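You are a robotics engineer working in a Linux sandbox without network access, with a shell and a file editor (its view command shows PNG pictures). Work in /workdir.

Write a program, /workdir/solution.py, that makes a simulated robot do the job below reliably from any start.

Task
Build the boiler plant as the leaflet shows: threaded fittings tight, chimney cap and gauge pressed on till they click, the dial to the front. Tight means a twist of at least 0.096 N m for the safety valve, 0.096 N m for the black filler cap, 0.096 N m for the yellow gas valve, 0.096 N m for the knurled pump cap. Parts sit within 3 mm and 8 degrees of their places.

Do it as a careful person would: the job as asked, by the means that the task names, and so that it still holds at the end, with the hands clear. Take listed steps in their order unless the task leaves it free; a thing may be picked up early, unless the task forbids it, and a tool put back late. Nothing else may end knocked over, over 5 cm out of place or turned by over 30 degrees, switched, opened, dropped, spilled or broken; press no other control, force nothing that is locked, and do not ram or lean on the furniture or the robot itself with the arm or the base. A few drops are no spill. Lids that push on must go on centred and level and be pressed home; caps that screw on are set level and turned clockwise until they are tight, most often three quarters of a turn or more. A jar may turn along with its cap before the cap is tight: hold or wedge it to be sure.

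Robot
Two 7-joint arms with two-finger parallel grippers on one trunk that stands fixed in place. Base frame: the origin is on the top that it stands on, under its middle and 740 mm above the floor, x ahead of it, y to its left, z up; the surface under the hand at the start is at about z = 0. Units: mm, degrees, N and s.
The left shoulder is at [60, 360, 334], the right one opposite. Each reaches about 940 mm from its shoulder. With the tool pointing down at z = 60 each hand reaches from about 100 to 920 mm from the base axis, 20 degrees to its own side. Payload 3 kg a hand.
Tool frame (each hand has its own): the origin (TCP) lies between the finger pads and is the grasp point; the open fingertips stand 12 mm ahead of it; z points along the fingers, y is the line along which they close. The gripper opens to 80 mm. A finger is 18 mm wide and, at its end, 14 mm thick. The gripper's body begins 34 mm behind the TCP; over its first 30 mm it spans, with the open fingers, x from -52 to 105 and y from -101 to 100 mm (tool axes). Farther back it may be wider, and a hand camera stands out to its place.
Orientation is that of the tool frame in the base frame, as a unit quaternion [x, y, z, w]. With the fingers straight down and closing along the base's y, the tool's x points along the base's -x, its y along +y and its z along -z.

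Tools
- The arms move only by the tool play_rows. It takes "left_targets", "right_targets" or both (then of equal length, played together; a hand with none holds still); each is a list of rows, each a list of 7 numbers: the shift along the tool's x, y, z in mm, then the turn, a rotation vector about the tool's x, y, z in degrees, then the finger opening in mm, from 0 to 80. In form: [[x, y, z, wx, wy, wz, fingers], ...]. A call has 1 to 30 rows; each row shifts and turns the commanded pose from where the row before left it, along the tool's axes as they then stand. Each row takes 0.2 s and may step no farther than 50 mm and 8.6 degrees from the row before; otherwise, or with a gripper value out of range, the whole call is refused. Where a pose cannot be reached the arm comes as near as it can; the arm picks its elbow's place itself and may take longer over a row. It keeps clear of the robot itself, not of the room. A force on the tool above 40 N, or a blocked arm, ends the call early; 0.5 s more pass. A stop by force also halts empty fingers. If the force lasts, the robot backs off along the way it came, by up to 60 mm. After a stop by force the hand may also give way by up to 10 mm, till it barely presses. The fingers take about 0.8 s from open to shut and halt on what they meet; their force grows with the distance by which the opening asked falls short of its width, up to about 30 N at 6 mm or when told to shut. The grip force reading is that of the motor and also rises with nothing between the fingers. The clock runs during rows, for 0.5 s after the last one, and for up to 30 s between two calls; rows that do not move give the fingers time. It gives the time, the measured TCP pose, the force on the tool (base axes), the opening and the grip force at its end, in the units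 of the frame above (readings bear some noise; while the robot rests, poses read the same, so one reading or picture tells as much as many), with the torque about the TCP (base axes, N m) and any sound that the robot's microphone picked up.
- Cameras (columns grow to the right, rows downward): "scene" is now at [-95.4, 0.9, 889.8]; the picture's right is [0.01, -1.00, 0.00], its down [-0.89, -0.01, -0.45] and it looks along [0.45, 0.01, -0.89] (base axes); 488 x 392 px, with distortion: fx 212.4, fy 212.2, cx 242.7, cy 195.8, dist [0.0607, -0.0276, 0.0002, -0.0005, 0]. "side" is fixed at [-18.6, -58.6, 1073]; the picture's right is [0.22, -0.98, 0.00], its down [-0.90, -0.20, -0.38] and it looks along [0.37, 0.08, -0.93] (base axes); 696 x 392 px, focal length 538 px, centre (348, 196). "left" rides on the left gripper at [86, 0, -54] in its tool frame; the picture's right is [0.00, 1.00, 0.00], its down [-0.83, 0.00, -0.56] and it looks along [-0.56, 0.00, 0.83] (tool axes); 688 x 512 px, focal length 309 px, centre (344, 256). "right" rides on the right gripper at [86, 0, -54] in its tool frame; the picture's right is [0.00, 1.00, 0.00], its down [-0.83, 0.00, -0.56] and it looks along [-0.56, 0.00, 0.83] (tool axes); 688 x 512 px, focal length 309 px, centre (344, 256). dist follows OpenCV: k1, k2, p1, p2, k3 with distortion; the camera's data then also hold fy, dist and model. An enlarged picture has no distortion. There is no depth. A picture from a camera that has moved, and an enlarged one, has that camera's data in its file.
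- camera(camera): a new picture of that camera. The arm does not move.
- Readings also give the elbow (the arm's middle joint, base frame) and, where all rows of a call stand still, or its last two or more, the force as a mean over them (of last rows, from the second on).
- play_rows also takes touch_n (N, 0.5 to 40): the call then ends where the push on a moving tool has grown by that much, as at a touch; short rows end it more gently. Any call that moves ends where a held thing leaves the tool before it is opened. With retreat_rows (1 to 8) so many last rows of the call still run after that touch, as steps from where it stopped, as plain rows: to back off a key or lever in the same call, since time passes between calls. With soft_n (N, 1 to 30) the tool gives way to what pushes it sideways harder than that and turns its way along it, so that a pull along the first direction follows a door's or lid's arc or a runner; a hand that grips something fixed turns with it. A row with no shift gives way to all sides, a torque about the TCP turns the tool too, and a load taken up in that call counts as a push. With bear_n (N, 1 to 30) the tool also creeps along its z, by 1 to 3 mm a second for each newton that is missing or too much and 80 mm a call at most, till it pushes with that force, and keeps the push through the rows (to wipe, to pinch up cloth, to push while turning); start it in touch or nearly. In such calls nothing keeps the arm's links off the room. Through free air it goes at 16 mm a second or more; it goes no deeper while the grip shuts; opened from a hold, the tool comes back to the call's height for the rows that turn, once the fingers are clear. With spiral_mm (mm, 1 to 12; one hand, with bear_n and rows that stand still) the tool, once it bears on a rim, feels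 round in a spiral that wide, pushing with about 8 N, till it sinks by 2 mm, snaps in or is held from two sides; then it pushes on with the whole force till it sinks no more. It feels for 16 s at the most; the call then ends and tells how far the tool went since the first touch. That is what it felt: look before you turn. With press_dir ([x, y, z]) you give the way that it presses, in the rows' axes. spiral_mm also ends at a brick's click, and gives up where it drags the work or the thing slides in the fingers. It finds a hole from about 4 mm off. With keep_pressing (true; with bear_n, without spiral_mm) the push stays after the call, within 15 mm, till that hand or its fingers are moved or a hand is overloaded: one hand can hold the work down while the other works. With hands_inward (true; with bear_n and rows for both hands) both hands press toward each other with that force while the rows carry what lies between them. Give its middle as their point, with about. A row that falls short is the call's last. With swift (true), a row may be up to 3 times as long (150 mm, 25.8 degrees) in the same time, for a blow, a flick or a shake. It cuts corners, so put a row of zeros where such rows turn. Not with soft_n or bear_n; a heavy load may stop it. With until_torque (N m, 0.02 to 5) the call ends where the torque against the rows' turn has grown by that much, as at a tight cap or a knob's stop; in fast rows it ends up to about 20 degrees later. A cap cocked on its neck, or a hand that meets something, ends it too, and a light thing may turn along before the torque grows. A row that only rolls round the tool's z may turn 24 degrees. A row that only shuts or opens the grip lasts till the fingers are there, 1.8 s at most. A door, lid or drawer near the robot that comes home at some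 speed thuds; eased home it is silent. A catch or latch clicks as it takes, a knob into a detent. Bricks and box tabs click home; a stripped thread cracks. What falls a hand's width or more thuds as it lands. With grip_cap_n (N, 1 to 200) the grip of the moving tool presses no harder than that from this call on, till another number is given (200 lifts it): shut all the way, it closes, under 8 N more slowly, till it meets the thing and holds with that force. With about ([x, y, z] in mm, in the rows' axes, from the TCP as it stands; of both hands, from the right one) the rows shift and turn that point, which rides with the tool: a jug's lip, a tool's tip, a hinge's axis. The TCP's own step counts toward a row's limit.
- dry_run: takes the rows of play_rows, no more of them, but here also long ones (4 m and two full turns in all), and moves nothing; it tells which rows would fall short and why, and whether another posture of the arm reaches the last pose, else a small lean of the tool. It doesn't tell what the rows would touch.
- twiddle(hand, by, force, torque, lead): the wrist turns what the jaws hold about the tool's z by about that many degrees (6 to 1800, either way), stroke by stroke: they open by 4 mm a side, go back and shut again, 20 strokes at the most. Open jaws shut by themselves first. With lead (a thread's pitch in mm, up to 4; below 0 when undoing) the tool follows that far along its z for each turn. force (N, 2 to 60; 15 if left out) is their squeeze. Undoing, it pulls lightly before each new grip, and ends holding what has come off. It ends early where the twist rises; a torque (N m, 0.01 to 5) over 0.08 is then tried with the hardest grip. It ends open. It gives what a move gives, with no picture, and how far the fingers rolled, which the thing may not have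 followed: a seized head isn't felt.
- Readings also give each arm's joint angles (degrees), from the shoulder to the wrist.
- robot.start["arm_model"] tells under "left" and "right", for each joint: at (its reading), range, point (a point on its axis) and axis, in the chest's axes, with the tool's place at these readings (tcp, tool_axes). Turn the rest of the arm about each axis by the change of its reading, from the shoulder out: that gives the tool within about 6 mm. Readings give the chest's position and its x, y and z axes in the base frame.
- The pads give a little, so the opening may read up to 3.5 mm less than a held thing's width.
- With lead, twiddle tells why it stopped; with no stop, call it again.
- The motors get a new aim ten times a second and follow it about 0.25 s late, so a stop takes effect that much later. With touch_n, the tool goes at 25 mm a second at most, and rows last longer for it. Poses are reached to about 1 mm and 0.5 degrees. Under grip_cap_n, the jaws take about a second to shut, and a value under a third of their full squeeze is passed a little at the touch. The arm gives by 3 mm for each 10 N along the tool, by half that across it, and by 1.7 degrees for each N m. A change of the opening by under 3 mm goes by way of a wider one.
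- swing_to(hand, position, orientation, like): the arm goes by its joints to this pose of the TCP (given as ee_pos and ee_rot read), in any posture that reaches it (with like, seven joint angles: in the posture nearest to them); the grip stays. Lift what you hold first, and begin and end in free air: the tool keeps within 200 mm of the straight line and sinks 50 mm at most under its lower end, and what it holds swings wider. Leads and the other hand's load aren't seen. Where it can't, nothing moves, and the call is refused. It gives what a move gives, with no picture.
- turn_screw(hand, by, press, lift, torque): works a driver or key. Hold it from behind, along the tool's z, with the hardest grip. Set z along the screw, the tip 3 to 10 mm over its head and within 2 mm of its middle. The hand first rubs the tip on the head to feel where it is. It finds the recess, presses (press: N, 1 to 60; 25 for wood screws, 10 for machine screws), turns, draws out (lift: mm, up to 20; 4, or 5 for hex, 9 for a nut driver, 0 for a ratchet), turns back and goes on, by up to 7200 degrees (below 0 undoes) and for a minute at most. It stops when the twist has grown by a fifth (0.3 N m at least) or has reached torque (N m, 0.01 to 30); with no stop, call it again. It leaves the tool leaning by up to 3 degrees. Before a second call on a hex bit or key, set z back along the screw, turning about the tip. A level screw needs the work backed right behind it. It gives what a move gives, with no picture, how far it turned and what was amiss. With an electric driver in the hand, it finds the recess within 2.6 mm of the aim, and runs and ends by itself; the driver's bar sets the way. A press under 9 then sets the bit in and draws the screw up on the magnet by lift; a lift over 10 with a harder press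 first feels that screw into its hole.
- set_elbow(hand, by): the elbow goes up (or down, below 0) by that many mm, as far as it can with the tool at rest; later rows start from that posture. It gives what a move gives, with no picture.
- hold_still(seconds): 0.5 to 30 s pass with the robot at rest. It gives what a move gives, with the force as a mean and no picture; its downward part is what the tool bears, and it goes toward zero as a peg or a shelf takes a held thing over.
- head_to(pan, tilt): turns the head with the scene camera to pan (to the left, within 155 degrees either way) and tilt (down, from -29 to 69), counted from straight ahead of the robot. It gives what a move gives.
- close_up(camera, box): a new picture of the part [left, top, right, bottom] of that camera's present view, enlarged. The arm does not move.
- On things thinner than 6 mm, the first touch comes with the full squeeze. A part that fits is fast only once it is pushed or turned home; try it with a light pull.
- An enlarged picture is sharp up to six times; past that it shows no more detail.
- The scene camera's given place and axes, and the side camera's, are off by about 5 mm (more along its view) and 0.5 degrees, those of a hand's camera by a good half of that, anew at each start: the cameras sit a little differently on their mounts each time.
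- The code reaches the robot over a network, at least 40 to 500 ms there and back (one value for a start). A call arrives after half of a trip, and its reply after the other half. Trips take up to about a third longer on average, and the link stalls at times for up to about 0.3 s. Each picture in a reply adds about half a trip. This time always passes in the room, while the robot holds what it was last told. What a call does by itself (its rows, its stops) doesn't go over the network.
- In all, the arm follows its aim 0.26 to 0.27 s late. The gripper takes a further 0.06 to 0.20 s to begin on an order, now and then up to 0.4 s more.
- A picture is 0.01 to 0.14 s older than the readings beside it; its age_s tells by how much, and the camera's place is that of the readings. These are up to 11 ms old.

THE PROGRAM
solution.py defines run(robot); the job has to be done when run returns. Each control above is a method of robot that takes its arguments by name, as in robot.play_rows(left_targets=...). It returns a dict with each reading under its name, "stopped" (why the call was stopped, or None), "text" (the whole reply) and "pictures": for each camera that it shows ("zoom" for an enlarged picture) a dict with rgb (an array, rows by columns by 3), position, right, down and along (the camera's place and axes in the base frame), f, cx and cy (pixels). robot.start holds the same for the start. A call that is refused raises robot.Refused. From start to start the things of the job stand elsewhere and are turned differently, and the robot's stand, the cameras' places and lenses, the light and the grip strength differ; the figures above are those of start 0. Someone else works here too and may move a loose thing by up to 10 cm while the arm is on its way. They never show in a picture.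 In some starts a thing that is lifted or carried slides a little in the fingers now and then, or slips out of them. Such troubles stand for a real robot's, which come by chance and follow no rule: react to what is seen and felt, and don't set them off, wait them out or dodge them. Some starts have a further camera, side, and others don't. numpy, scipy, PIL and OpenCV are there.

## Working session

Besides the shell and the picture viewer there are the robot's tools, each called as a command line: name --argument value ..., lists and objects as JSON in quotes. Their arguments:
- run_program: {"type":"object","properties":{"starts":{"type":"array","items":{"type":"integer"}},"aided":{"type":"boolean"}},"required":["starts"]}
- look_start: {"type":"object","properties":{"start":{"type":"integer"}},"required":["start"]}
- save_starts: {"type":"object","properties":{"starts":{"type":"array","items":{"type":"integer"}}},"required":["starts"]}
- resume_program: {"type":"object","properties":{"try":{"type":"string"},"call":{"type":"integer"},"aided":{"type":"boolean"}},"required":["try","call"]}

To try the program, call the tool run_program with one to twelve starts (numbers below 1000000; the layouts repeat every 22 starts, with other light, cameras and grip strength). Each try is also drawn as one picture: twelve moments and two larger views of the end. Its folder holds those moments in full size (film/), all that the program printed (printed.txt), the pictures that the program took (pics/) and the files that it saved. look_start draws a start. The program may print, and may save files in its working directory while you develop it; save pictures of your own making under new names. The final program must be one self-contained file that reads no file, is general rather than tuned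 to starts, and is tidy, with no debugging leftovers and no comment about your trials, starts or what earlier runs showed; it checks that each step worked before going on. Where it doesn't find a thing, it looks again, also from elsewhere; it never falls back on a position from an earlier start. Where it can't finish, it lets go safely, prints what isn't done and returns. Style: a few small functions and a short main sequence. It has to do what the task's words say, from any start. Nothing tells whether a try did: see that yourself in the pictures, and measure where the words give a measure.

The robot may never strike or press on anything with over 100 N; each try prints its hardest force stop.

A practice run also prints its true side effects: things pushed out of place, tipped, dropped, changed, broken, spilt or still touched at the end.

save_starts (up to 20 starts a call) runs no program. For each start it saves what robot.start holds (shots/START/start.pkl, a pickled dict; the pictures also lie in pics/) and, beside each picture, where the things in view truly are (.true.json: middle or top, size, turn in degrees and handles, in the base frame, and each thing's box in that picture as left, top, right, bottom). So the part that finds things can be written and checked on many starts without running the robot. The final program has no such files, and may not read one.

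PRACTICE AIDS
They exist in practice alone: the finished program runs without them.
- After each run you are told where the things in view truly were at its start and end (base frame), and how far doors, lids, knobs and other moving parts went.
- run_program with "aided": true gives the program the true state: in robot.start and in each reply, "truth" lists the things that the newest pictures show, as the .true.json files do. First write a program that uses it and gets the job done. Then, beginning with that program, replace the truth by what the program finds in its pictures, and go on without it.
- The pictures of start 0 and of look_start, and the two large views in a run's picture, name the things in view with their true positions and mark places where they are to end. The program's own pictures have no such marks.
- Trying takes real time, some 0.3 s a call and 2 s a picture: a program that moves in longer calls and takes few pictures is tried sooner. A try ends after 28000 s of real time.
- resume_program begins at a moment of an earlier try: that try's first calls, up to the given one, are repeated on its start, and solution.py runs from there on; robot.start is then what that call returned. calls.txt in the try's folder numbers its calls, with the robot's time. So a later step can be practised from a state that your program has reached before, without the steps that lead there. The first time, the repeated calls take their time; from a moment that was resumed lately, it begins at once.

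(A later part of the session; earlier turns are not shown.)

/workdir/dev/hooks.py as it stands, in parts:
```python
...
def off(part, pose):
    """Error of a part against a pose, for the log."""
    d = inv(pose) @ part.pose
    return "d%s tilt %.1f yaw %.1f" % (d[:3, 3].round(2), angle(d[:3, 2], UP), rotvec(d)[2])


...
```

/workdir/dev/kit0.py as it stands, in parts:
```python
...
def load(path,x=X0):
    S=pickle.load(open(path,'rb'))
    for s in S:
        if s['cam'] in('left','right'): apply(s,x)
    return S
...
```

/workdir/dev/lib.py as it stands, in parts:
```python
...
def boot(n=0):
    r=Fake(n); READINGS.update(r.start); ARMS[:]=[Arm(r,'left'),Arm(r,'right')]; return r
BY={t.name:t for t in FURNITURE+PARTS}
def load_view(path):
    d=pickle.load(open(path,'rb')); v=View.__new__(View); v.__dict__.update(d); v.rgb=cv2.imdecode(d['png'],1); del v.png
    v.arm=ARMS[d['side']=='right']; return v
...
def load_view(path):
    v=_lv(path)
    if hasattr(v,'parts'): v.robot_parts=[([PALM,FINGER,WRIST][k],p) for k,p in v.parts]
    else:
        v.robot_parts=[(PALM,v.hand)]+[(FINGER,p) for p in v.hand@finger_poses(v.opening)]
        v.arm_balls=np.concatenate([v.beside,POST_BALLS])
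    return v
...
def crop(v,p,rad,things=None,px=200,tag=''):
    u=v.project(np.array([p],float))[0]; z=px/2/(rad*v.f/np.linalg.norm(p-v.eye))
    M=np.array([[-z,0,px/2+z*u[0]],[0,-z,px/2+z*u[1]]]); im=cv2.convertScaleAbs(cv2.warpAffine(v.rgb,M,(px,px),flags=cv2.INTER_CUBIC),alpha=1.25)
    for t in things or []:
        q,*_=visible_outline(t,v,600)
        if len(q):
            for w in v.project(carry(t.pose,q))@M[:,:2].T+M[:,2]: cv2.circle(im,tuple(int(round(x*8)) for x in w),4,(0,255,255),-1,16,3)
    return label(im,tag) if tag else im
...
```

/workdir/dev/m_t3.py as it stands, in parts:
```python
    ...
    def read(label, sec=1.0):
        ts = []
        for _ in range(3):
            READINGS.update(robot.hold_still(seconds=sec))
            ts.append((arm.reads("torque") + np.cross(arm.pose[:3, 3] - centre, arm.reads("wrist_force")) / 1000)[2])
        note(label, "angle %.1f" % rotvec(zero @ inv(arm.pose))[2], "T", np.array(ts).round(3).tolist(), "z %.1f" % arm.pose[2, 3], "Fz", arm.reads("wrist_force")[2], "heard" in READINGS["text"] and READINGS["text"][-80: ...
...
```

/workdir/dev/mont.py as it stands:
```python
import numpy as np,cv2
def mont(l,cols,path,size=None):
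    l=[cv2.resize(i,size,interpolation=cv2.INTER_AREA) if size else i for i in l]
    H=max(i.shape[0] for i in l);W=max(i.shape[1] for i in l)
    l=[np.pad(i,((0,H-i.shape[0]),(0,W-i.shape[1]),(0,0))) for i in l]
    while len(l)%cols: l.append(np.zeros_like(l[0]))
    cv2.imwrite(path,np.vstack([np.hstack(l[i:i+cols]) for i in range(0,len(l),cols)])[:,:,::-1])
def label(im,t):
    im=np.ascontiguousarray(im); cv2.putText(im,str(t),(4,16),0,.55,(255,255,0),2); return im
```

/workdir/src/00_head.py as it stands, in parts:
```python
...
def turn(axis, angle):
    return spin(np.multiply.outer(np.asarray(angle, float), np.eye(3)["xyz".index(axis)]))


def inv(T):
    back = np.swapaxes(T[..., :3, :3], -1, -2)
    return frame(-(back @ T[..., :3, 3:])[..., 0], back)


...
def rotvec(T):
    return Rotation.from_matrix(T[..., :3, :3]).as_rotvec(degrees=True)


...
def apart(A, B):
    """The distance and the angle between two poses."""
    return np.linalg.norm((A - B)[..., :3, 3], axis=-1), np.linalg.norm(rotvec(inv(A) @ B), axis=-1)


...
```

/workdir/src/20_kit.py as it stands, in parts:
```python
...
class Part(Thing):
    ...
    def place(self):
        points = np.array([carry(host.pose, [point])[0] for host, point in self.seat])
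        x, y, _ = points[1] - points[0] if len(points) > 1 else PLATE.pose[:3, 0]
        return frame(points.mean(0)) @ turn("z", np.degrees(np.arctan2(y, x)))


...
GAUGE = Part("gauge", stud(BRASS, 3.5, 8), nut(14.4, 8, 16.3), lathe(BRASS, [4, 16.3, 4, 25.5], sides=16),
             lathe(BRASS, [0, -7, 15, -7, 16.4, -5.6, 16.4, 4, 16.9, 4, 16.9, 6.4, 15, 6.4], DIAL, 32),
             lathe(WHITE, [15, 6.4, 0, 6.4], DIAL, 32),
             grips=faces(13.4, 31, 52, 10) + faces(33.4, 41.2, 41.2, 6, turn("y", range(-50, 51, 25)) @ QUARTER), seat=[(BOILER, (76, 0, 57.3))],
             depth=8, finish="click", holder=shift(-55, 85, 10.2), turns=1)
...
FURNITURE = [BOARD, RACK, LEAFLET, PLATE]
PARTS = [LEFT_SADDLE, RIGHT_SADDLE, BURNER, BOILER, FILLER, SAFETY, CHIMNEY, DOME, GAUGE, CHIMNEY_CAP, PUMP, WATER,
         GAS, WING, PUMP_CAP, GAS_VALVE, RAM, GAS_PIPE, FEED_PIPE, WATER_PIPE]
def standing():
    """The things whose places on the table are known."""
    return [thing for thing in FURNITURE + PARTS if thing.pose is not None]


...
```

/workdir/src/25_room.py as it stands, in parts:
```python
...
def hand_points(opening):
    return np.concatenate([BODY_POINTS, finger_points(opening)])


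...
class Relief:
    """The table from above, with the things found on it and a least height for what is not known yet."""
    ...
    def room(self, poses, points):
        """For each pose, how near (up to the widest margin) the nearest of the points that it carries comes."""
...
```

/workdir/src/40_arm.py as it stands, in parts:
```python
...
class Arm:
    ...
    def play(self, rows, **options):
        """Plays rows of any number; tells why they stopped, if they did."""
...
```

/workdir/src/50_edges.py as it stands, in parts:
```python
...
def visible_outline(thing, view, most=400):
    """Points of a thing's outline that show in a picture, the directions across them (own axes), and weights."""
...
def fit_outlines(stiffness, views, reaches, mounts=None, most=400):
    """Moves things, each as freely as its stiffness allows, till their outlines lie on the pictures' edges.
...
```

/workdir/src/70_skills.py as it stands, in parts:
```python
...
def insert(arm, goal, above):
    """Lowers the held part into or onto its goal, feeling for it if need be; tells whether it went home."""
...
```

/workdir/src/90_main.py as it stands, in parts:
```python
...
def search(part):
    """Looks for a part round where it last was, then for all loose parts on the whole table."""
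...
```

```bash
cd /workdir; cat src/40_arm*; cat dev/hooks.py; cat dev/lib.py dev/v4.py dev/ev.sh dev/raw.sh
```

```text
# ---------------------------------------------------------------- the arms

ARMS, READINGS = [], {}
TOOL_DOWN, HUB = turn("y", 180), np.array([420, 0])


class Trouble(Exception):
    """A step did not work out."""


class OutOfReach(Trouble):
    """The arm has no way to bring what it holds to a goal."""


class Lost(Trouble):
    """A thing is no longer where it was known to be; its pose tells where to begin looking."""

    def __init__(self, thing):
        super().__init__(f"the {thing.name} is not where it was")
        self.thing = thing


def paced(path, step=45):
    """Poses along a path, a row apart, eased at both ends."""
    far, turned = apart(path[:-1], path[1:])
    way = np.r_[0, np.cumsum(np.maximum(far / step, turned / 8) + 1e-6)]
    count = np.arange(int(way[-1]) + 3) + 0.5
    pace = np.minimum(np.minimum(count, count[::-1]), 2)
    at = np.interp(np.cumsum(pace) / pace.sum() * way[-1], way, np.arange(len(path)))
    k = np.minimum(at.astype(int), len(path) - 2)
    return blend(path[k], path[k + 1], at - k)


def ball_gap(balls, others):
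    """The least gap between each set of balls (x, y, z, radius) and some others."""
    between = np.linalg.norm(balls[..., None, :3] - others[:, :3], axis=-1) - balls[..., None, 3] - others[:, 3]
    return between.min((-1, -2))


class Arm:
    """One arm with its gripper and camera, and the part that it holds (with that part's pose in the hand)."""

    def __init__(self, robot, side):
        model, chest = robot.start["arm_model"][side], np.array(robot.start["chest position"])
        self.robot, self.side, self.opening, self.load, self.hold = robot, side, 80.0, None, None
        self.sign = 1 if side == "left" else -1
        self.zero, (self.low, self.high) = np.array(model["at"]), np.transpose(model["range"])
        self.high[3] += 3  # by swinging its elbow the arm reaches as far in as if it could fold a little more
        self.joints, self.axes = model["point"] + chest, unit(np.array(model["axis"]))
        self.tool, self.mount = frame(model["tcp"] + chest, np.transpose(model["tool_axes"])), HERE
        self.home = shift(370, 580 * self.sign, 360) @ turn("z", 35 * self.sign) @ TOOL_DOWN
        self.refused, self.trail = [], self.pose[None]

    def reads(self, name):
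        return np.array(READINGS[f"{self.side}_{name}"], float)

    @property
    def pose(self):
        return frame(self.reads("ee_pos"), Rotation.from_quat(self.reads("ee_rot")).as_matrix())

    @property
    def other(self):
        return ARMS[ARMS[0] is self]

    @property
    def parked(self):
        return apart(self.pose, self.home)[0] < 20

    def links(self, angles):
        """How each link has moved from the model's posture at these joint angles."""
        turned = spin(((angles - self.zero)[..., None] * self.axes).reshape(-1, 3)).reshape(-1, 7, 4, 4)
        links = frame(self.joints) @ turned @ frame(-self.joints)
        for k in range(1, 7):
            links[:, k] = links[:, k - 1] @ links[:, k]
        return links

    def solve(self, poses):
        """Joint angles for each pose, and their strain: 0 is easy, from 10 on the pose is out of reach."""
        toward = poses[:, :3, 3] - 207 * poses[:, :3, 2] - self.joints[0]
        bearing = np.degrees(np.arctan2(toward[:, 1], toward[:, 0]))
        upright = poses[:, :2, 1] * [-1, 1] - poses[:, 1::-1, 0]
        roll = (self.sign * (np.degrees(np.arctan2(*upright.T)) - bearing) + 225) % 360 - 225
        easy = np.column_stack([-self.sign * bearing, np.tile([5, 0, 120, 0, 60], (len(poses), 1)), roll.clip(-200, 110)])
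        angles = easy.copy()
        for left in range(14, -1, -1):
            links = self.links(angles)
            tool = links[:, 6] @ self.tool
            miss = np.c_[(poses - tool)[:, :3, 3] / 7, rotvec(poses @ inv(tool))]
            axes, points = ((links[..., :3, :3] @ v[..., None])[..., 0] for v in (self.axes, self.joints))
            lever = np.radians(np.cross(axes, tool[:, None, :3, 3] - points - links[..., :3, 3])) / 7
            rates = np.concatenate([lever, axes], 2)
            ease = (easy - angles) * [0.1, 0, 0.3, 0, 0.1, 0, 0] * (left > 4)
            pull = np.linalg.solve(rates.transpose(0, 2, 1) @ rates + 0.003 * np.eye(6),
                                   miss[..., None] - rates.transpose(0, 2, 1) @ ease[..., None])
            step = (rates @ pull)[..., 0] + ease
            angles += step / np.maximum(abs(step).max(1, keepdims=True) / 25, 1)
            angles = angles.clip(self.low + 3, self.high - [3, 3, 3, 0, 3, 3, 3])
        spare = np.minimum(angles - self.low, self.high - angles)
        spare[:, 3] = np.minimum(spare[:, 3], angles[:, 3] - 30)
        strain = (np.maximum(1 - spare / 20, 0) ** 2).sum(1) * 8 + (angles[:, [2, 4]] ** 2).sum(1) / 8000
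        return angles, strain + 100 * (np.linalg.norm(miss, axis=1) > 0.3)

    def balls(self, angles):
        """Balls (x, y, z, radius) that fill out the arm: upper arm, forearm, wrist, then the hand."""
        links = self.links(angles)
        joints = (links[..., :3, :3] @ self.joints[..., None])[..., 0] + links[..., :3, 3]
        chain = np.array([[2, 2, 0, 0], [0, 4, 0, 0], [0, 0, 4, 0], [0, 0, 3, 1], [0, 0, 2, 2], [0, 0, 1, 3], [0, 0, 0, 4]])
        hand = carry(links[:, 6] @ self.tool, [(0, 0, -205), (0, 0, -135), (0, -62, -90), (0, 62, -70), (0, 0, -70),
                                               (88, 0, -66), (0, -35, -12), (0, 35, -12)])
        centres = np.concatenate([chain / 4 @ joints[:, [1, 2, 3, 4]], hand], 1)
        radii = [75, 75, 75, 70, 70, 70, 70, 62, 52, 62, 52, 52, 32, 34, 34]
        return np.concatenate([centres, np.broadcast_to(np.c_[radii], (len(links), len(radii), 1))], 2)

    @property
    def body(self):
        return self.balls(self.reads("joint angles"))[0]

    @property
    def solids(self):
        return [(PALM, self.pose)] + [(FINGER, pose) for pose in self.pose @ finger_poses(self.reads("opening"))]

    def strain(self, poses, relief):
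        """Joint angles and strain for each pose, counting how near the arm comes to things, the wall and the robot."""
        angles, strain = self.solve(poses)
        balls = self.balls(angles)
        around = balls[:, 2:8, None, :3] + balls[:, 2:8, None, 3:] * spread(14)
        posts = post_room(around[:, -1]) - 10
        shoulder = ball_gap(balls, np.array([[*self.other.joints[1], 138]]))
        strain += np.maximum(24 - np.min([posts, shoulder, wall_room(balls)], axis=0), 0) / 3
        for pose in self.refused[-15:]:
            far, turned = apart(poses, pose)
            strain += 12 * np.exp(-(far / 40) ** 2 - (turned / 20) ** 2)
        return angles, strain + np.maximum(relief.depth(around).max((1, 2)) + 20, 0) / 2

    def rows(self, poses, short=True):
        """The rows that lead through these poses; if they are to be short, long steps are split."""
        poses = np.array([self.pose, *poses])
        far, turned = apart(poses[:-1], poses[1:])
        counts = (short * np.maximum(far / 49, turned / 8.5)).astype(int) + 1
        k, nth = repeated(counts)
        poses = np.array([poses[0], *blend(poses[k], poses[k + 1], (nth + 1) / counts[k])])
        steps = inv(poses[:-1]) @ poses[1:]
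        return np.c_[steps[:, :3, 3], rotvec(steps), np.full(len(steps), self.opening)].tolist()

    def play(self, rows, **options):
        """Plays rows of any number; tells why they stopped, if they did."""
        for first in range(0, len(rows), 30):
            READINGS.update(self.robot.play_rows(**{f"{self.side}_targets": rows[first:first + 30]}, **options))
            note_play(self, rows, options)  # dev
            part = self.load
            if part and part.finish == "click" and "snap" in READINGS["text"]:
                part.fast = True
            if part and self.reads("opening") < 2:
                self.load, part.pose = None, self.pose @ self.hold
                raise Lost(part)
            if READINGS["stopped"]:
                return READINGS["stopped"]

    def follow(self, poses, **options):
        return self.play(self.rows(poses), **options)

    def go(self, goal, step=45, **options):
        """Moves straight to a pose."""
        return self.follow(paced(np.array([self.pose, goal]), step), **options)

    def grip(self, opening, **options):
        self.opening = float(opening)
        self.play([[0.0] * 6 + [self.opening]], **options)
        return self.reads("opening")

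    def route(self, goal, relief, pull, start=None):
        """A way to a pose: up, across clear of the posts and all else, drawn toward the table's middle, and down."""
        now = self.reads("joint angles") if start is None else self.solve(start[None])[0][0]
        start, share = self.pose if start is None else start, np.linspace(-0.15, 1.15, 66).clip(0, 1)
        angles = now + share[:, None] * (self.solve(goal[None])[0] - now)
        path = self.links(angles)[:, 6] @ self.tool
        path = path @ blend(inv(path[0]) @ start, inv(path[-1]) @ goal, share)
        points, inward = hand_points(self.opening), HUB - path[:, :2, 3]
        if self.load:
            points = np.concatenate([points, carry(self.hold, self.load.shape.cloud[::10])])
        push = np.outer(np.maximum(25 - wall_room(self.balls(angles)), 0), [-1, 0])
        push += pull * inward / np.linalg.norm(inward, axis=1, keepdims=True).clip(200)
        for post in POSTS[[0, 1, -1]]:
            room = post_room(carry(path, points[::6]), [post])
            push += unit(path[:, :2, 3] - post[:2]) * np.maximum(65 - room, 0)[:, None]
        path[:, :2, 3] += push * np.interp(np.arange(66), [0, 7, 58, 65], [0, 1, 1, 0])[:, None]
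        moved = carry(path, points)
        lowest = 30 if self.load else 80
        height = path[:, 2, 3] + np.maximum(relief.depth(moved) + 16, lowest - moved[..., 2]).max(1).clip(0)
        path[:, 2, 3] = np.minimum(np.maximum.accumulate(height), np.maximum.accumulate(height[::-1])[::-1])
        legs = [np.array([start, path[0]]), path, np.array([path[-1], goal])]
        return np.concatenate([paced(leg) for leg in legs if leg is path or apart(*leg)[0] > 0.5])

    def way_to(self, goal, relief, beyond=(), before=()):
        """The most direct way to a pose that the robot says it could go, after some poses and on to some others."""
        for pull in (0, 70, 150):
            path = self.route(goal, relief, pull, *before[-1:])
            rows = self.rows([*before, *path[::-(len(path) // 27 + 1)][::-1], *beyond], short=False)
            reply = self.robot.dry_run(**{f"{self.side}_targets": rows})["text"]
            note_dry(self, reply, [goal, *beyond][-1], len(rows), pull)  # dev
            if "short" not in reply:
                return path
        self.refused.append([goal, *beyond][-1])
        return None

    def drive(self, path):
        """Follows a way, if there is one, and tells whether it got to its end; if not, it goes back."""
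        if path is None:
            return False
        self.trail = np.array([self.pose, *path])
        stopped = self.follow(path)
        note("travel", self.side, *apart(self.pose, path[-1]), self.reads("joint angles").round())  # dev
        if not stopped and np.less(apart(self.pose, path[-1]), (12, 3)).all():
            return True
        self.withdraw()
        self.refused.append(path[-1])
        return False

    def withdraw(self):
        """Goes back the way that it last came."""
        far, turned = apart(self.trail, self.pose)
        self.follow(paced(np.array([self.pose, *self.trail[np.argmin(far + 5 * turned)::-1]])))

    def park(self, relief):
        """Goes to its own side, high over the table; where no way leads there, it first goes back."""
        if not self.parked and not self.drive(self.way_to(self.home, relief)):
            self.withdraw()
            self.follow(self.route(self.home, relief, 70))


# dev hooks
import resource as _resource, time as _time, pickle as _pickle, os as _os
np.set_printoptions(suppress=True, linewidth=200, precision=2)
_SEEN = Counter(); _T0 = _time.time(); _LOG = []; _COUNT = [0]; QUIET = False


def note(*words):
    text = " ".join(("%.2f" % w) if isinstance(w, (float, np.floating)) else str(w) for w in words)
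    if _os.path.basename(_os.getcwd()) == "workdir":
        if not QUIET: print(text)
        return
    with open("log.txt", "a") as f:
        f.write("[%4d cpu%4d t%6.1f] %s\n" % (_time.time() - _T0, _time.process_time(), READINGS.get("time", 0), text))


def keep_view(view):
    _os.makedirs("views", exist_ok=True)
    view.number = _COUNT[0]; _COUNT[0] += 1
    d = {k: v for k, v in view.__dict__.items() if k not in ("arm", "rgb", "robot_parts", "colours")}
    d["parts"] = [([PALM, FINGER, WRIST].index(s), p) for s, p in view.robot_parts]
    d.update(side=view.arm.side, png=cv2.imencode(".png", view.rgb, [cv2.IMWRITE_PNG_COMPRESSION, 1])[1], mount=view.arm.mount,
             world={t.name: t.pose for t in FURNITURE + PARTS}, load=[(a.side, a.load and a.load.name, a.hold, a.pose) for a in ARMS])
    _pickle.dump(d, open("views/%04d.pkl" % view.number, "wb"))
    note("view", view.number, view.arm.side, "f", int(view.f), view.eye)


def save_state(path):
    _pickle.dump(dict(poses={t.name: t.pose for t in FURNITURE + PARTS}, built=[t.name for t in PARTS if t.built], fast=[t.name for t in PARTS if t.fast], mounts=[a.mount for a in ARMS],
                      gains=[a.gains for a in ARMS], bench=BENCH.copy()), open(path, "wb"))


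def load_state(path):
    d = _pickle.load(open(path, "rb"))
    for t in FURNITURE + PARTS:
        t.pose, t.built, t.fast = d["poses"].get(t.name), t.name in d["built"], t.name in d.get("fast", [])
    for a, m, g in zip(ARMS, d["mounts"], d["gains"]):
        a.mount, a.gains = m, g
    BENCH[:] = d["bench"]


class Counted:
    def __init__(self, robot):
        self.robot, self.start, self.count, self.Refused = robot, robot.start, 0, robot.Refused

    def __getattr__(self, name):
        def call(**kw):
            self.count += 1
            return getattr(self.robot, name)(**kw)
        return call


def off(part, pose):
    """Error of a part against a pose, for the log."""
    d = inv(pose) @ part.pose
    return "d%s tilt %.1f yaw %.1f" % (d[:3, 3].round(2), angle(d[:3, 2], UP), rotvec(d)[2])


def note_play(arm, rows, options):
    extra = [l for l in READINGS["text"].splitlines() if not l.startswith(("time", "left_", "right_", "chest", "head", "stopped", "left joints", "right joints"))]
    text = " ".join([READINGS["stopped"] or ""] + extra)
    for a, b in (("(the readings are from after the stop)", ""), ("the commanded pose is now the measured one", ""), ("the commanded pose now lies on the row's line, as far along as the tool got", ""), ("the force on the tool changed by as much as was asked", "touch"), ("stopped in ", ""), (" (left hand)", ""), (" (right hand)", "")):
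        text = text.replace(a, b)
    note("  play", arm.side[0], len(rows), options or "", arm.pose[:3, 3], "F", arm.reads("wrist_force"), "T", arm.reads("torque"), "w", arm.reads("opening"), text)


def note_dry(arm, reply, last, rows, pull):
    if "short" in reply:
        note("DRY", arm.side, rows, pull, last[:3, 3].round(), reply[reply.index("("):][:150].replace("the arm would ", "").replace("short by ", ""))


def checkpoint(part):
    _os.makedirs("states", exist_ok=True)
    count = getattr(ARMS[0].robot, "count", 0)
    save_state("states/%d.pkl" % count)
    note("CHECKPOINT", count, part and part.name, part and part.built, "rss", _resource.getrusage(0).ru_maxrss // 1024)
    _SEEN[part] += 1
    if part is BOILER and part.built and _os.path.exists("/workdir/omit") and not _SEEN["omitted"]:
        _SEEN["omitted"] = 1
        n = int(_os.getcwd().split("start")[-1].split("_")[0]) % 22
        omit = [p for p in (FILLER, SAFETY, CHIMNEY, DOME, GAUGE, CHIMNEY_CAP, GAS_VALVE) if (n, p) not in ((4, DOME), (15, SAFETY))]
        for p in omit:
            for tag in ("real", "ghost"):
                if tag == "ghost":
                    if p is GAS_VALVE:
                        continue
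                    p.pose = p.place
                clone = Thing.__new__(Thing)
                clone.name, clone.shape, clone.pose, clone.twins = tag + p.name, p.shape, p.pose, p.twins
                FURNITURE.append(clone)
            PARTS.remove(p)
    if _os.path.exists("/workdir/limits"):
        most, minutes = map(int, open("/workdir/limits").read().split())
        if part and not part.built and _SEEN[part] > most or _time.time() - _T0 > 60 * minutes:
            raise Trouble("dev limit")
        if part and not part.built and _SEEN[part] == most:
            note("GIVEUP", part.name)
            part.built = True


def resume(robot):
    """Dev: /workdir/resume.txt names a state file for resumed tries; /workdir/skip skips the survey where it is known."""
    n = int(_os.getcwd().split("start")[-1].split("_")[0])
    if robot.start["time"] > 1:
        path = [l.strip() for l in open("/workdir/resume.txt") if f"start{n}/" in l][-1]
        robot.count = int(path.split("/")[-1][:-4])
        load_state("/workdir/" + path)
        for a in ARMS:
            a.opening = float(a.reads("opening"))
        return True
    if _os.path.exists("/workdir/skip") and _os.path.exists(f"/workdir/data/state{n}.pkl"):
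        load_state(f"/workdir/data/state{n}.pkl")
        return True
    return False


def MARGIN_TEST(arm, grasp, start, centre, turned):
    if not _os.path.exists("/workdir/margin"):
        return
    for level in (0.14, 0.17, 0.2, 0.25):
        arm.grip(grasp.opening)
        arm.follow(arc(nudge(start, [0, 0, 0, 0, 0, -turned], centre), centre, -turned))
        arm.grip(0)
        stopped = arm.follow(arc(arm.pose, centre, min(grasp.stroke, 30)), until_torque=level)
        turned = rotvec(start @ inv(arm.pose))[2]
        note("margin", level, bool(stopped), turned, arm.reads("grip_force"))
        if not stopped:
            break
import glob, sys, pickle, json, time
sys.path.insert(0,'/workdir/dev')
from mont import *
for _f in sorted(glob.glob('/workdir/src/*.py'))+['/workdir/dev/hooks.py']: exec(compile(open(_f).read(),_f,'exec'))
class Fake:
    def __init__(s,n=0): s.start=pickle.load(open(f'/workdir/shots/{n}/start.pkl','rb'))
def boot(n=0):
    r=Fake(n); READINGS.update(r.start); ARMS[:]=[Arm(r,'left'),Arm(r,'right')]; return r
BY={t.name:t for t in FURNITURE+PARTS}
def load_view(path):
    d=pickle.load(open(path,'rb')); v=View.__new__(View); v.__dict__.update(d); v.rgb=cv2.imdecode(d['png'],1); del v.png
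    v.arm=ARMS[d['side']=='right']; return v
def load_views(run): return [load_view(p) for p in sorted(glob.glob(run+'/views/*.pkl'))]
_lv=load_view
def load_view(path):
    v=_lv(path)
    if hasattr(v,'parts'): v.robot_parts=[([PALM,FINGER,WRIST][k],p) for k,p in v.parts]
    else:
        v.robot_parts=[(PALM,v.hand)]+[(FINGER,p) for p in v.hand@finger_poses(v.opening)]
        v.arm_balls=np.concatenate([v.beside,POST_BALLS])
    return v
TRUE={'boiler bedplate':PLATE,'ceramic burner':BURNER,'copper boiler':BOILER,'steam dome':DOME,'black chimney':CHIMNEY,'red gas tank':GAS,'blue water tank':WATER,'hand pump':PUMP,'wing valve':WING,'pump ram':RAM,'yellow gas pipe':GAS_PIPE,'white feed pipe':FEED_PIPE,'blue water pipe':WATER_PIPE,'safety valve':SAFETY,'black filler cap':FILLER,'boiler saddle':LEFT_SADDLE}
def truth(n):
    out={}
    for f in glob.glob(f'/workdir/shots/{n%22}/pics/*.true.json'):
        for t in json.load(open(f))['things']:
            if t['name'] not in TRUE: continue
            th=TRUE[t['name']]
            if th is LEFT_SADDLE and th in out and out[th]['centre']!=t['centre']: th=RIGHT_SADDLE
            out[th]=t
    return out
def true_pose(th,t): return frame(t['centre'])@turn('z',t['yaw'])@frame(-th.shape.middle)
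def reset():
    BENCH[:]=[[70,-680],[725,760]]
    for t in FURNITURE+PARTS: t.pose=None
    for a in ARMS: a.mount=HERE
def draw(v,things=None,k=1):
    im=cv2.resize(v.rgb,None,fx=k,fy=k,interpolation=cv2.INTER_CUBIC) if k!=1 else v.rgb.copy()
    for t in things or standing():
        p,*_=visible_outline(t,v,2000)
        for u in (v.project(carry(t.pose,p))+.5)*k-.5: cv2.circle(im,tuple(int(round(x*8)) for x in u),4,(0,255,255),-1,16,3)
    return im
def crop(v,p,rad,things=None,px=200,tag=''):
    u=v.project(np.array([p],float))[0]; z=px/2/(rad*v.f/np.linalg.norm(p-v.eye))
    M=np.array([[-z,0,px/2+z*u[0]],[0,-z,px/2+z*u[1]]]); im=cv2.convertScaleAbs(cv2.warpAffine(v.rgb,M,(px,px),flags=cv2.INTER_CUBIC),alpha=1.25)
    for t in things or []:
        q,*_=visible_outline(t,v,600)
        if len(q):
            for w in v.project(carry(t.pose,q))@M[:,:2].T+M[:,2]: cv2.circle(im,tuple(int(round(x*8)) for x in w),4,(0,255,255),-1,16,3)
    return label(im,tag) if tag else im
RUNS={0:'013_start0',2:'013_start2',**{n:f'014_start{n}' for n in (1,3,4,5,6,7,8,9,10,15,18,19)}}
def gainmap(v,m):
    g=GAINS[m][v.colours].reshape(v.rgb.shape[:2]); im=np.stack([np.clip(-g,0,1)*160,np.clip(g,0,1)*255,(v.colours.reshape(g.shape)>=COVERED*HUE_COUNT.prod())*120],-1)
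    return (im*.75+v.rgb*.25).astype('u1')
# v4.py out run:idx[:name] ... : views with believed outlines
import sys; sys.path.insert(0,'/workdir/dev')
from lib import *
boot(0); ims=[]
for spec in sys.argv[2:]:
    run,k,*names=spec.split(':')
    v=load_view(f'/workdir/runs/{run}/views/{int(k):04d}.pkl'); v.arm.mount=v.mount
    for t in FURNITURE+PARTS: t.pose=v.world.get(t.name)
    for s,n,h,p in v.load:
        if n: BY[n].pose=p@h
    im=draw(v,[BY[n.replace('_',' ')] for n in names]) if names else v.rgb
    im=cv2.convertScaleAbs(cv2.resize(im,(372,279),interpolation=cv2.INTER_AREA),alpha=1.3); cv2.putText(im,run[4:]+' '+k,(3,14),0,0.5,(0,255,255),1); ims.append(im)
c=min(4,len(ims))
while len(ims)%c: ims.append(ims[0]*0)
cv2.imwrite(sys.argv[1],np.vstack([np.hstack(ims[i:i+c]) for i in range(0,len(ims),c)])[...,::-1])
#!/bin/bash
# ev.sh run [from] [to] [width]: events only (sim time range)
sed -E 's/np.float64//g; s/^\[ *([0-9]+) cpu *[0-9]+ t *([0-9]+)\.[0-9]\]/\2/; s/array//g; s/\[ +/[/g; s/  +/ /g' /workdir/runs/$1/log.txt | awk -v a=${2:-0} -v b=${3:-99999} '$1>=a && $1<=b' | grep -E "GIVEUP|PLAN|TROUBLE|SITS NOT|SEARCHED|CHECK plate|DRY|margin|crack|thud|NOGRASP|left the|blocked|spiral [a-z]|CHECKPOINT [0-9]+ None" | sed -E 's/ play . [0-9]+ .* w [0-9.]+ / STOP /; s/\[[^]]*\] lean/lean/; s/board with holders/H/; s/is not where it was/LOST/' | cut -c1-${4:-110}
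#!/bin/bash
# raw.sh run from to [width]
sed -E 's/np.float64//g; s/^\[ *([0-9]+) cpu *[0-9]+ t *([0-9]+)\.[0-9]\]/\2/; s/array//g; s/\[ +/[/g; s/  +/ /g; s/ T \[[^]]*\]//; s/, .press_dir.: [^}]*//' /workdir/runs/$1/log.txt | awk -v a=$2 -v b=$3 '$1>=a && $1<=b' | cut -c1-${4:-150}
```

```bash
cd /workdir; export OMP_NUM_THREADS=1 OPENBLAS_NUM_THREADS=1; cat > dev/v5.py <<'E'
# v5.py out px rad run:idx:name ... : crops round a part, plain and with the believed outline
import sys; sys.path.insert(0,'/workdir/dev')
from lib import *
boot(0); ims=[]; px=int(sys.argv[2]); rad=float(sys.argv[3]); plain=[]
for spec in sys.argv[4:]:
    run,k,name=spec.split(':')
    v=load_view(f'/workdir/runs/{run}/views/{int(k):04d}.pkl'); v.arm.mount=v.mount
    for t in FURNITURE+PARTS: t.pose=v.world.get(t.name)
    for s,n,h,p in v.load:
        if n: BY[n].pose=p@h
    t=BY[name.replace('_',' ')]
    s=fit_outlines({t:play(2,2,2,3)},[v],(3,2,1))[t]
    plain.append(crop(v,t.middle,rad,None,px)); ims.append(crop(v,t.middle,rad,[t],px,'%s %s %.2f'%(run[9:],k,s[0])))
cv2.imwrite(sys.argv[1],np.vstack([np.hstack(plain),np.hstack(ims)])[...,::-1])
E
python3 dev/v5.py tmp/a.png 380 36 028_start40:127:gauge 028_start40:128:gauge 028_start32:244:gauge 028_start41:129:gauge
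```

```text
(no output)
```

View /workdir/tmp/a.png

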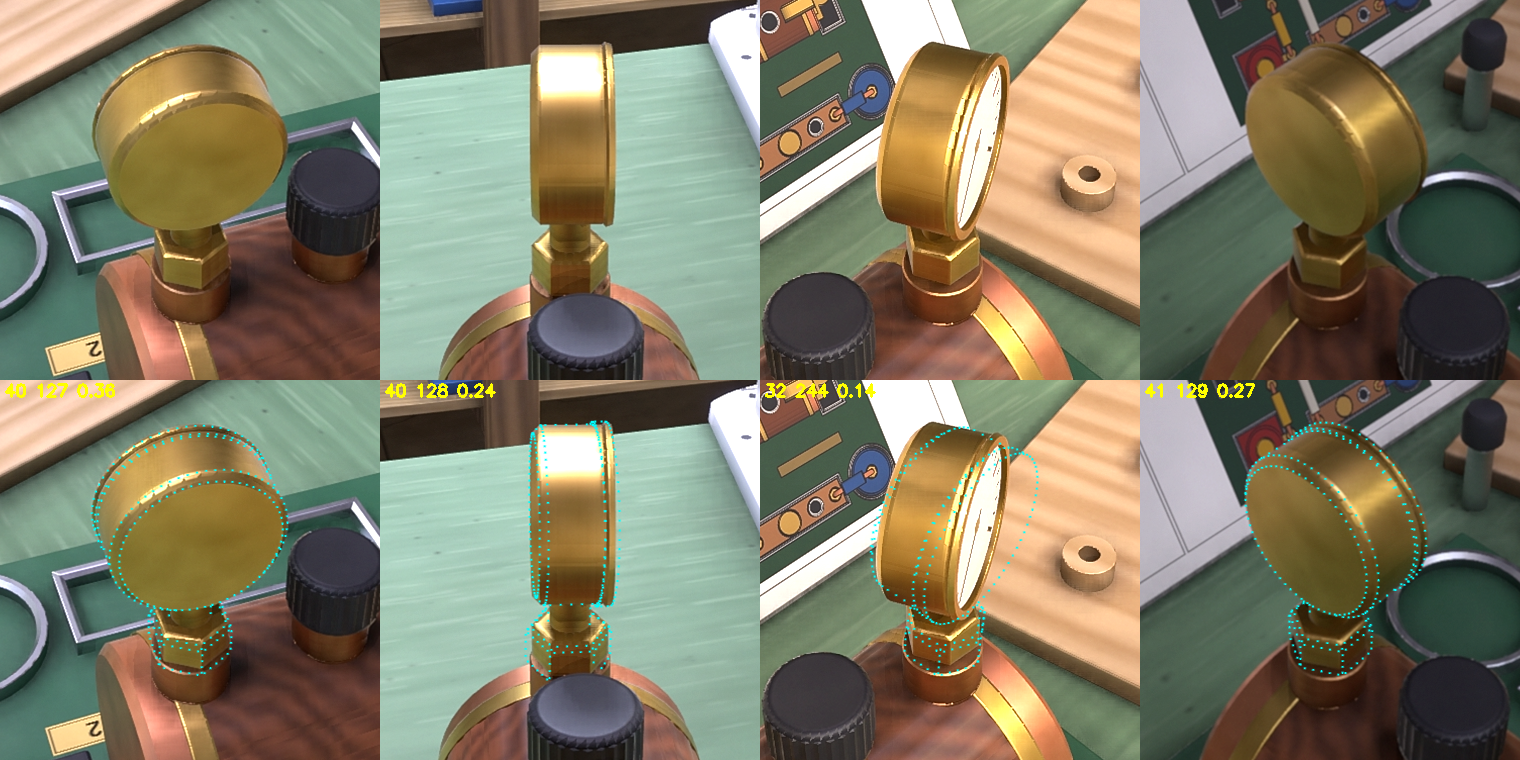

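```bash
cd /workdir; export OMP_NUM_THREADS=1 OPENBLAS_NUM_THREADS=1; grep -h "gauge" runs/028_start32/log.txt | sed -E 's/np.float64//g; s/^\[ *([0-9]+) cpu *[0-9]+ t *([0-9]+)\.[0-9]\]/\2/; s/array//g; s/\[ +/[/g; s/  +/ /g' | grep -v "guess" | cut -c1-170 | head -40
cat > dev/y1.py <<'E'
import sys; sys.path.insert(0,'/workdir/dev')
from lib import *
boot(0)
for spec in sys.argv[1:]:
    run,ks=spec.split(':'); vs=[load_view(f'/workdir/runs/{run}/views/{int(k):04d}.pkl') for k in ks.split(',')]
    for v in vs: v.arm.mount=v.mount
    for t in FURNITURE+PARTS: t.pose=vs[0].world.get(t.name)
    print(spec, 'believed', off(GAUGE,GAUGE.place))
    for yaw in (-16,-8,0,8,16):
        GAUGE.pose=GAUGE.place@turn('z',yaw)
        s=fit_outlines({GAUGE:play(2,2,2,8)},vs,(3,2,1))[GAUGE]
        print('  ',yaw,'%.2f'%s[0],off(GAUGE,GAUGE.place))
E
python3 dev/y1.py 028_start32:244,245 028_start40:127,128 028_start41:129,130 028_start24:273,274
```

```text
118 choose gauge [296.27 -197.01 37.62] tilt 2 0.28 0.96 0.54 t2 | 0.28 0.95 0.54 t2 | 0.11 1.09 0.35 t168
1214 choose gauge [297.9 -197.83 38.19] tilt 2 0.32 1.03 0.02 t2 | 0.11 0.92 0.04 t18 | 0.28 1.04 0.04 t4
1214 TROUBLE the gauge is not where it was
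1268 choose gauge [296.44 -197.58 37.71] tilt 1 0.31 1.01 0.56 t1 | 0.31 1.00 0.56 t1 | 0.14 0.99 0.36 t8
1268 SEARCHED gauge [296. -197. 0.] [296. -198. 38.] 0.31 0.56
1268 CHECKPOINT 569 gauge False rss 263
1276 choose gauge [296.61 -198.04 37.6 ] tilt 2 0.37 1.00 0.65 t2 | 0.37 1.00 0.65 t2
1276 inspect gauge 0.37 0.65 [297. -198. 38.] tilt 0 d[-0.29 -0.09 -0.14] tilt 1.0 yaw -1.5
1276 PLAN gauge 2.88 left 13.40 29.40 [-0. 0. 51.46] lean 0 ['boiler']
1293 hover gauge 0.29 219.00 d[1.33 0.56 -0.13] tilt 0.5 yaw 0.5
1299 gripped gauge 12.6 13.40 -0.15 -0.53 -0.54 25.6
1311 sight gauge 0.27 458 2 9 [0.69 -1.28 -1.53] [-0.91 -0.41 3.65] | 0.47 d[-0.35 -0.63 -0.15] tilt 0.1 yaw 0.2
1315 sight gauge 0.23 459 2 1 [-0.72 -0.35 -0.26] [-0.94 -0.03 0.53] | 0.44 d[0.14 -0.23 -0.01] tilt 0.1 yaw -0.1
1324 lowered gauge [0.27 -0.37 0.96]
1330 CHECKPOINT 603 gauge False rss 263
1339 sits gauge 0.39 [-0.06 0.14 -0.66] [1.34 0.2 4.51]
1339 CHECKPOINT 609 gauge True rss 263
2732 SITS NOT gauge 0.22 [-0.2 -0.28 1.73] [-2.72 0.51 1.38]
2747 SITS NOT gauge 0.21 [-0.24 0.29 -0.48] [2.71 2.44 9.72]
2882 choose gauge [310.86 -37.98 39.54] tilt 25 0.06 1.08 0.43 t25 | 0.06 1.11 0.34 t7 | 0.07 0.81 0.30 t160 | 0.07 0.97 0.40 t175 | 0.08 1.03 0.33 t12 | 0.05 0.97 0.34 t
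2882 choose gauge [310.34 -44.09 40.37] tilt 16 0.10 0.95 0.36 t16 | 0.06 1.07 0.34 t7 | 0.10 0.96 0.30 t24 | 0.04 0.88 0.43 t167 | 0.06 1.12 0.38 t9
2882 choose gauge [334.29 62.39 17.62] tilt 102 0.28 0.68 0.09 t103 | 0.12 0.99 0.11 t86 | 0.13 1.18 0.08 t175 | 0.13 1.33 0.09 t91 | 0.29 0.79 0.10 t102
2905 choose gauge [329.5 57.09 21.37] tilt 10 0.09 1.09 -0.15 t101 | 0.15 0.90 -0.02 t10
2905 TROUBLE the gauge is not where it was
2966 choose gauge [337.93 66.01 28.8 ] tilt 77 0.14 1.19 0.09 t156 | 0.14 0.97 0.08 t77 | 0.15 0.98 0.09 t168 | 0.15 1.00 0.04 t162 | 0.19 0.81 0.07 t171 | 0.12 1.02 0.01
2966 choose gauge [341.89 66.67 28.65] tilt 85 0.18 1.04 0.07 t84 | 0.15 0.92 0.16 t85 | 0.11 0.86 0.09 t9 | 0.14 1.16 -0.00 t81
2966 choose gauge [329.59 128.2 26.51] tilt 5 0.17 1.23 0.00 t5 | 0.31 0.47 0.00 t5 | 0.21 1.07 0.00 t8 | 0.09 2.93 0.00 t14 | 0.00 0.00 0.00 t8 | 0.19 0.44 0.00 t7 | 0.0
3065 choose gauge [344.43 51.67 -1.02] tilt 85 0.06 0.38 0.24 t104 | 0.05 1.10 0.47 t136 | 0.12 2.28 0.35 t81 | 0.04 2.36 0.32 t101 | 0.03 0.29 0.32 t117 | 0.04 0.32 0.32
3065 choose gauge [410.27 10.87 39.8 ] tilt 6 0.19 1.05 0.00 t6 | 0.19 0.95 0.00 t151
3065 choose gauge [333.27 59.91 2.38] tilt 109 0.37 0.28 0.31 t109 | 0.05 1.84 0.44 t123 | 0.10 1.61 0.34 t122 | 0.11 3.92 0.29 t98 | 0.00 0.00 0.34 t123 | 0.13 0.23 0.34
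3065 SEARCHED gauge [334. 62. 0.] [333. 60. 2.] 0.37 0.31
3065 CHECKPOINT 1404 gauge False rss 274
028_start32:244,245 believed d[ 0.07  1.43 -0.65] tilt 1.4 yaw 4.4
   -16 0.18 d[-0.75  1.93  1.28] tilt 2.1 yaw -12.5
   -8 0.18 d[-0.91  1.74  1.11] tilt 2.1 yaw -11.6
   0 0.25 d[-0.3   0.46  0.37] tilt 1.9 yaw 19.8
   8 0.38 d[-0.56  0.52  0.53] tilt 1.6 yaw 25.4
   16 0.39 d[ 0.24 -0.    0.48] tilt 0.5 yaw 26.2
028_start40:127,128 believed d[-0.65 -0.84  0.41] tilt 1.1 yaw -0.0
   -16 0.28 d[ 0.48 -0.14 -0.61] tilt 1.4 yaw -7.1
   -8 0.30 d[ 0.59 -0.09 -0.4 ] tilt 1.0 yaw -5.5
   0 0.25 d[ 0.74 -0.06 -0.49] tilt 1.0 yaw -0.4
   8 0.25 d[ 0.79  0.   -0.5 ] tilt 1.2 yaw 0.2
   16 0.25 d[ 0.78  0.22 -0.45] tilt 1.6 yaw 0.6
028_start41:129,130 believed d[ 1.39  1.2  -1.79] tilt 0.8 yaw 0.1
   -16 0.24 d[ 0.86 -0.46  0.26] tilt 0.9 yaw -1.2
   -8 0.24 d[ 0.87 -0.1   0.29] tilt 1.0 yaw -0.4
   0 0.23 d[ 0.97 -0.06  0.32] tilt 0.9 yaw 0.3
   8 0.25 d[ 0.79 -0.34  0.35] tilt 1.0 yaw 0.8
   16 0.25 d[ 0.85 -0.06  0.42] tilt 0.9 yaw 1.0
028_start24:273,274 believed d[ 0.93  1.21 -0.36] tilt 1.8 yaw 0.4
   -16 0.13 d[-0.03 -0.81 -0.65] tilt 0.4 yaw -12.1
   -8 0.26 d[ 0.   -0.23 -0.7 ] tilt 0.9 yaw -5.1
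   0 0.32 d[ 0.12  0.64 -0.5 ] tilt 2.1 yaw 1.3
   8 0.32 d[ 0.19  0.76 -0.46] tilt 2.2 yaw 2.0
   16 0.33 d[ 0.24  0.48 -0.31] tilt 1.1 yaw 5.9
```

```bash
cd /workdir; export OMP_NUM_THREADS=1 OPENBLAS_NUM_THREADS=1; cat > dev/y2.py <<'E'
# gauge yaw over time
import sys,re; sys.path.insert(0,'/workdir/dev')
from lib import *
boot(0)
for run in sys.argv[1:]:
    times={int(m[2]):float(m[1]) for m in re.finditer(r't *([0-9.]+)\] view (\d+)',open(f'/workdir/runs/{run}/log.txt').read())}
    out=[]
    for p in sorted(glob.glob(f'/workdir/runs/{run}/views/*.pkl')):
        d=pickle.load(open(p,'rb'))
        if d['world'].get('gauge') is None or d['world'].get('boiler') is None: continue
        for t in FURNITURE+PARTS: t.pose=d['world'].get(t.name)
        if apart(GAUGE.pose,GAUGE.place)[0]>5: continue
        v=load_view(p); v.arm.mount=v.mount
        q,*_=visible_outline(GAUGE,v,400)
        if len(q)<120: continue
        res=[]
        for yaw in (-20,-10,0,10,20,30):
            GAUGE.pose=GAUGE.place@turn('z',yaw)
            s=fit_outlines({GAUGE:play(1.5,1,0.5,8)},[v],(3,2,1))[GAUGE]
            res.append((s[0],rotvec(inv(GAUGE.place)@GAUGE.pose)[2]))
        s,y=max(res); out.append('%d@%d:%.0f(%.2f)'%(v.number,times[v.number],y,s))
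    print(run,' '.join(out))
E
python3 dev/y2.py 028_start32 028_start40 028_start41 028_start24 028_start22
```

```text
028_start32 135@1334:6(0.34) 136@1339:5(0.47) 150@1467:1(0.28) 152@1467:4(0.30) 154@1470:2(0.28) 156@1494:4(0.45) 240@2710:26(0.30) 241@2716:25(0.34) 242@2725:35(0.30) 243@2732:25(0.40) 244@2741:26(0.33) 245@2747:26(0.46) 246@2755:25(0.34) 248@2767:33(0.37) 249@2773:26(0.37) 250@2779:22(0.31) 253@2803:15(0.23) 254@2808:18(0.37) 256@2817:27(0.36) 261@2854:26(0.39) 262@2860:27(0.29)
028_start40 127@1256:-4(0.38) 128@1261:-4(0.34) 129@1269:-4(0.28) 130@1285:-5(0.37) 131@1290:-6(0.25) 141@1366:-4(0.30) 253@2759:-7(0.31) 254@2763:11(0.35) 255@2769:1(0.28) 256@2779:-5(0.31) 257@2785:-4(0.40) 258@2789:-6(0.31)
028_start41 129@1140:1(0.27) 130@1145:-1(0.25) 131@1151:4(0.20) 137@1191:-1(0.30) 138@1196:-5(0.25) 155@1351:0(0.34) 157@1351:0(0.34) 159@1354:1(0.34) 175@1473:-2(0.22) 176@1478:31(0.28) 177@1482:1(0.29) 178@1487:-0(0.36) 183@1514:8(0.33) 240@2460:-7(0.25) 242@2460:-3(0.28) 244@2462:-0(0.31) 267@2636:-11(0.30) 268@2639:1(0.35) 269@2648:2(0.25) 270@2652:-3(0.35)
028_start24 143@1222:6(0.34) 144@1226:5(0.31) 234@2357:3(0.31) 236@2357:-1(0.29) 238@2360:-1(0.25) 244@2413:8(0.24) 246@2413:7(0.23) 248@2416:8(0.23) 269@2586:-1(0.19) 270@2590:6(0.35) 271@2595:0(0.17) 272@2600:5(0.20) 275@2614:4(0.28) 276@2618:3(0.24) 277@2624:5(0.26) 278@2627:3(0.33) 279@2629:3(0.31) 280@2634:-1(0.18) 281@2636:5(0.24) 282@2640:6(0.34)
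028_start22 135@1404:-2(0.32) 136@1409:0(0.37) 156@1576:-0(0.40) 236@2828:-4(0.25) 238@2828:2(0.25) 240@2832:2(0.25) 246@2910:0(0.38) 247@2910:31(0.33) 248@2910:0(0.37) 249@2914:32(0.37) 250@2914:-0(0.38) 253@2948:0(0.31) 255@2957:-24(0.32) 256@2967:-4(0.26)
```

```bash
cd /workdir; dev/ev.sh 028_start32 1490 2760 130; python3 - <<'E'
import re
for l in open('/workdir/runs/028_start32/log.txt'):
    m=re.search(r't *([0-9.]+)\]   play (.) (\d+) (.*?) \[ *([^\]]*)\] F \[([^\]]*)\] T \[([^\]]*)\] w (\S+)(.*)',l)
    if m and 1490<float(m[1])<2712:
        F=[float(x) for x in m[6].split()]
        if abs(F[0])>2.5 or abs(F[1])>2.5 or abs(F[2])>4.5: print(m[1],m[2],m[3],m[4][:30],m[5],F,m[7],m[8],m[9][:50])
E
```

```text
1502 PLAN water tank 3.32 right 44 60 lean 0 ['bedplate']
1574 PLAN gas tank 3.17 right 46 62 lean 0 ['bedplate']
1643 PLAN wing valve 10.18 left 12.20 28.20 lean 5 ['pump']
1728 PLAN pump cap 10.47 left 23.40 39.40 lean 10 ['pump']
1797 PLAN pump cap 16.56 left 23.40 28.40 lean 35 18
2235 PLAN gas valve 5.75 left 23.40 39.40 lean 5 ['gas tank']
2293 PLAN gas valve 6.09 right 23.40 28.40 lean 0 75
2490 PLAN pump ram 5.39 right 16 32 lean 5 ['pump']
2557 PLAN yellow pipe 3.93 right 11.90 27.90 lean 5 ['gas tank', 'burner']
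2615 spiral yellow pipe [-1.28 -4.26 -3.88]
2636 PLAN white pipe 13.10 left 11.90 27.90 lean 30 ['pump', 'boiler']
2691 spiral white pipe [0.97 1.71 1.74]
2705 SITS NOT white pipe 0.16 [0.1 -0.25 0.22] [0.97 0.32 1.5 ]
2705 TROUBLE the white pipe LOST
2732 CHECK plate d[0.39 0.96 -0. ] tilt 0.0 yaw -0.2
2732 SITS NOT gauge 0.22 [-0.2 -0.28 1.73] [-2.72 0.51 1.38]
2747 SITS NOT gauge 0.21 [-0.24 0.29 -0.48] [2.71 2.44 9.72]
1919.2 l 4 {'until_torque': 0.12} 321.9  31.9  56.  [-2.9, 1.0, 7.4] -0.04  0.03 -0.01 22.5  
1939.2 l 4 {'until_torque': 0.12} 321.8  31.9  56.1 [0.1, 1.4, 7.5]  0.   -0.02  0.   22.2  
1961.1 l 5  322.2  32.6  54.8 [-0.5, -2.6, 0.4] -0.02  0.01  0.03 22.5  
2017.7 l 4 {'until_torque': 0.12} 322.8  32.6  54.8 [-1.3, 3.4, -0.7] -0.02 -0.02  0.   22.2  
2057.5 l 4 {'until_torque': 0.12} 322.5  32.8  54.2 [-0.1, 2.8, 0.8]  0.01  0.   -0.01 22.5  
2071.3 l 4 {'until_torque': 0.12} 321.5  31.8  54.9 [-2.8, -2.0, -0.2] -0.05  0.07 -0.01 22.0  
2104.2 l 4 {'until_torque': 0.12} 322.2  32.8  55.8 [-3.4, 3.1, 4.6] -0.04  0.01 -0.01 22.3  
2121.8 l 4 {'until_torque': 0.12} 322.1  33.7  54.9 [0.6, -3.8, 0.4]  0.03 -0.02  0.01 22.5  
2126.0 l 4 {'until_torque': 0.12} 322.   32.3  55.4 [0.3, 2.7, 1.0] -0.03 -0.07 -0.04 22.5  
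2143.9 l 4 {'until_torque': 0.12} 322.   32.4  55.3 [-1.5, 3.0, 1.0]  0.03  0.04 -0.04 22.2  
2148.4 l 4 {'until_torque': 0.12} 322.2  32.8  54.8 [-1.0, 3.2, -0.6]  0.04  0.02 -0.02 22.4  
2163.1 l 4 {'until_torque': 0.12} 321.7  33.8  53.  [2.7, -1.9, -0.7] -0.02 -0.16  0.02 22.0  
```

```bash
cd /workdir; export OMP_NUM_THREADS=1 OPENBLAS_NUM_THREADS=1; ls runs/028_start32 runs/028_start32/film; cat > dev/y3.py <<'E'
import sys,re; sys.path.insert(0,'/workdir/dev')
from lib import *
boot(0)
run,a,b=sys.argv[1],int(sys.argv[2]),int(sys.argv[3])
times={int(m[2]):float(m[1]) for m in re.finditer(r't *([0-9.]+)\] view (\d+)',open(f'/workdir/runs/{run}/log.txt').read())}
ims=[]
for k in range(a,b):
    v=load_view(f'/workdir/runs/{run}/views/{k:04d}.pkl'); v.arm.mount=v.mount
    for t in FURNITURE+PARTS: t.pose=v.world.get(t.name)
    GAUGE.pose=GAUGE.place
    q,*_=visible_outline(GAUGE,v,400)
    d=Relief([t for t in standing() if t is not GAUGE]).room(v.hand[None],hand_points(30))[0]
    if d<20: print(k,times[k],'room',d)
    if len(q)>15: ims.append(crop(v,GAUGE.middle,45,[GAUGE],200,'%d@%d'%(k,times[k])))
c=7
while len(ims)%c: ims.append(ims[0]*0)
cv2.imwrite('tmp/a.png',np.vstack([np.hstack(ims[i:i+c]) for i in range(0,len(ims),c)])[...,::-1])
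E
python3 dev/y3.py 028_start32 150 242
```

```text
runs/028_start32:
calls.txt
film
film.png
log.txt
pics
printed.txt
solution.py
states
views

runs/028_start32/film:
00_0s.png
01_58s.png
02_174s.png
03_281s.png
04_438s.png
05_678s.png
06_1038s.png
07_1284s.png
08_1585s.png
09_1953s.png
10_2662s.png
11_3083s.png
161 1538.1 room 13.0
163 1541.8 room 13.0
217 2518.7 room 13.0
219 2522.0 room 13.0
236 2672.4 room 8.0
237 2675.0 room 8.0
```

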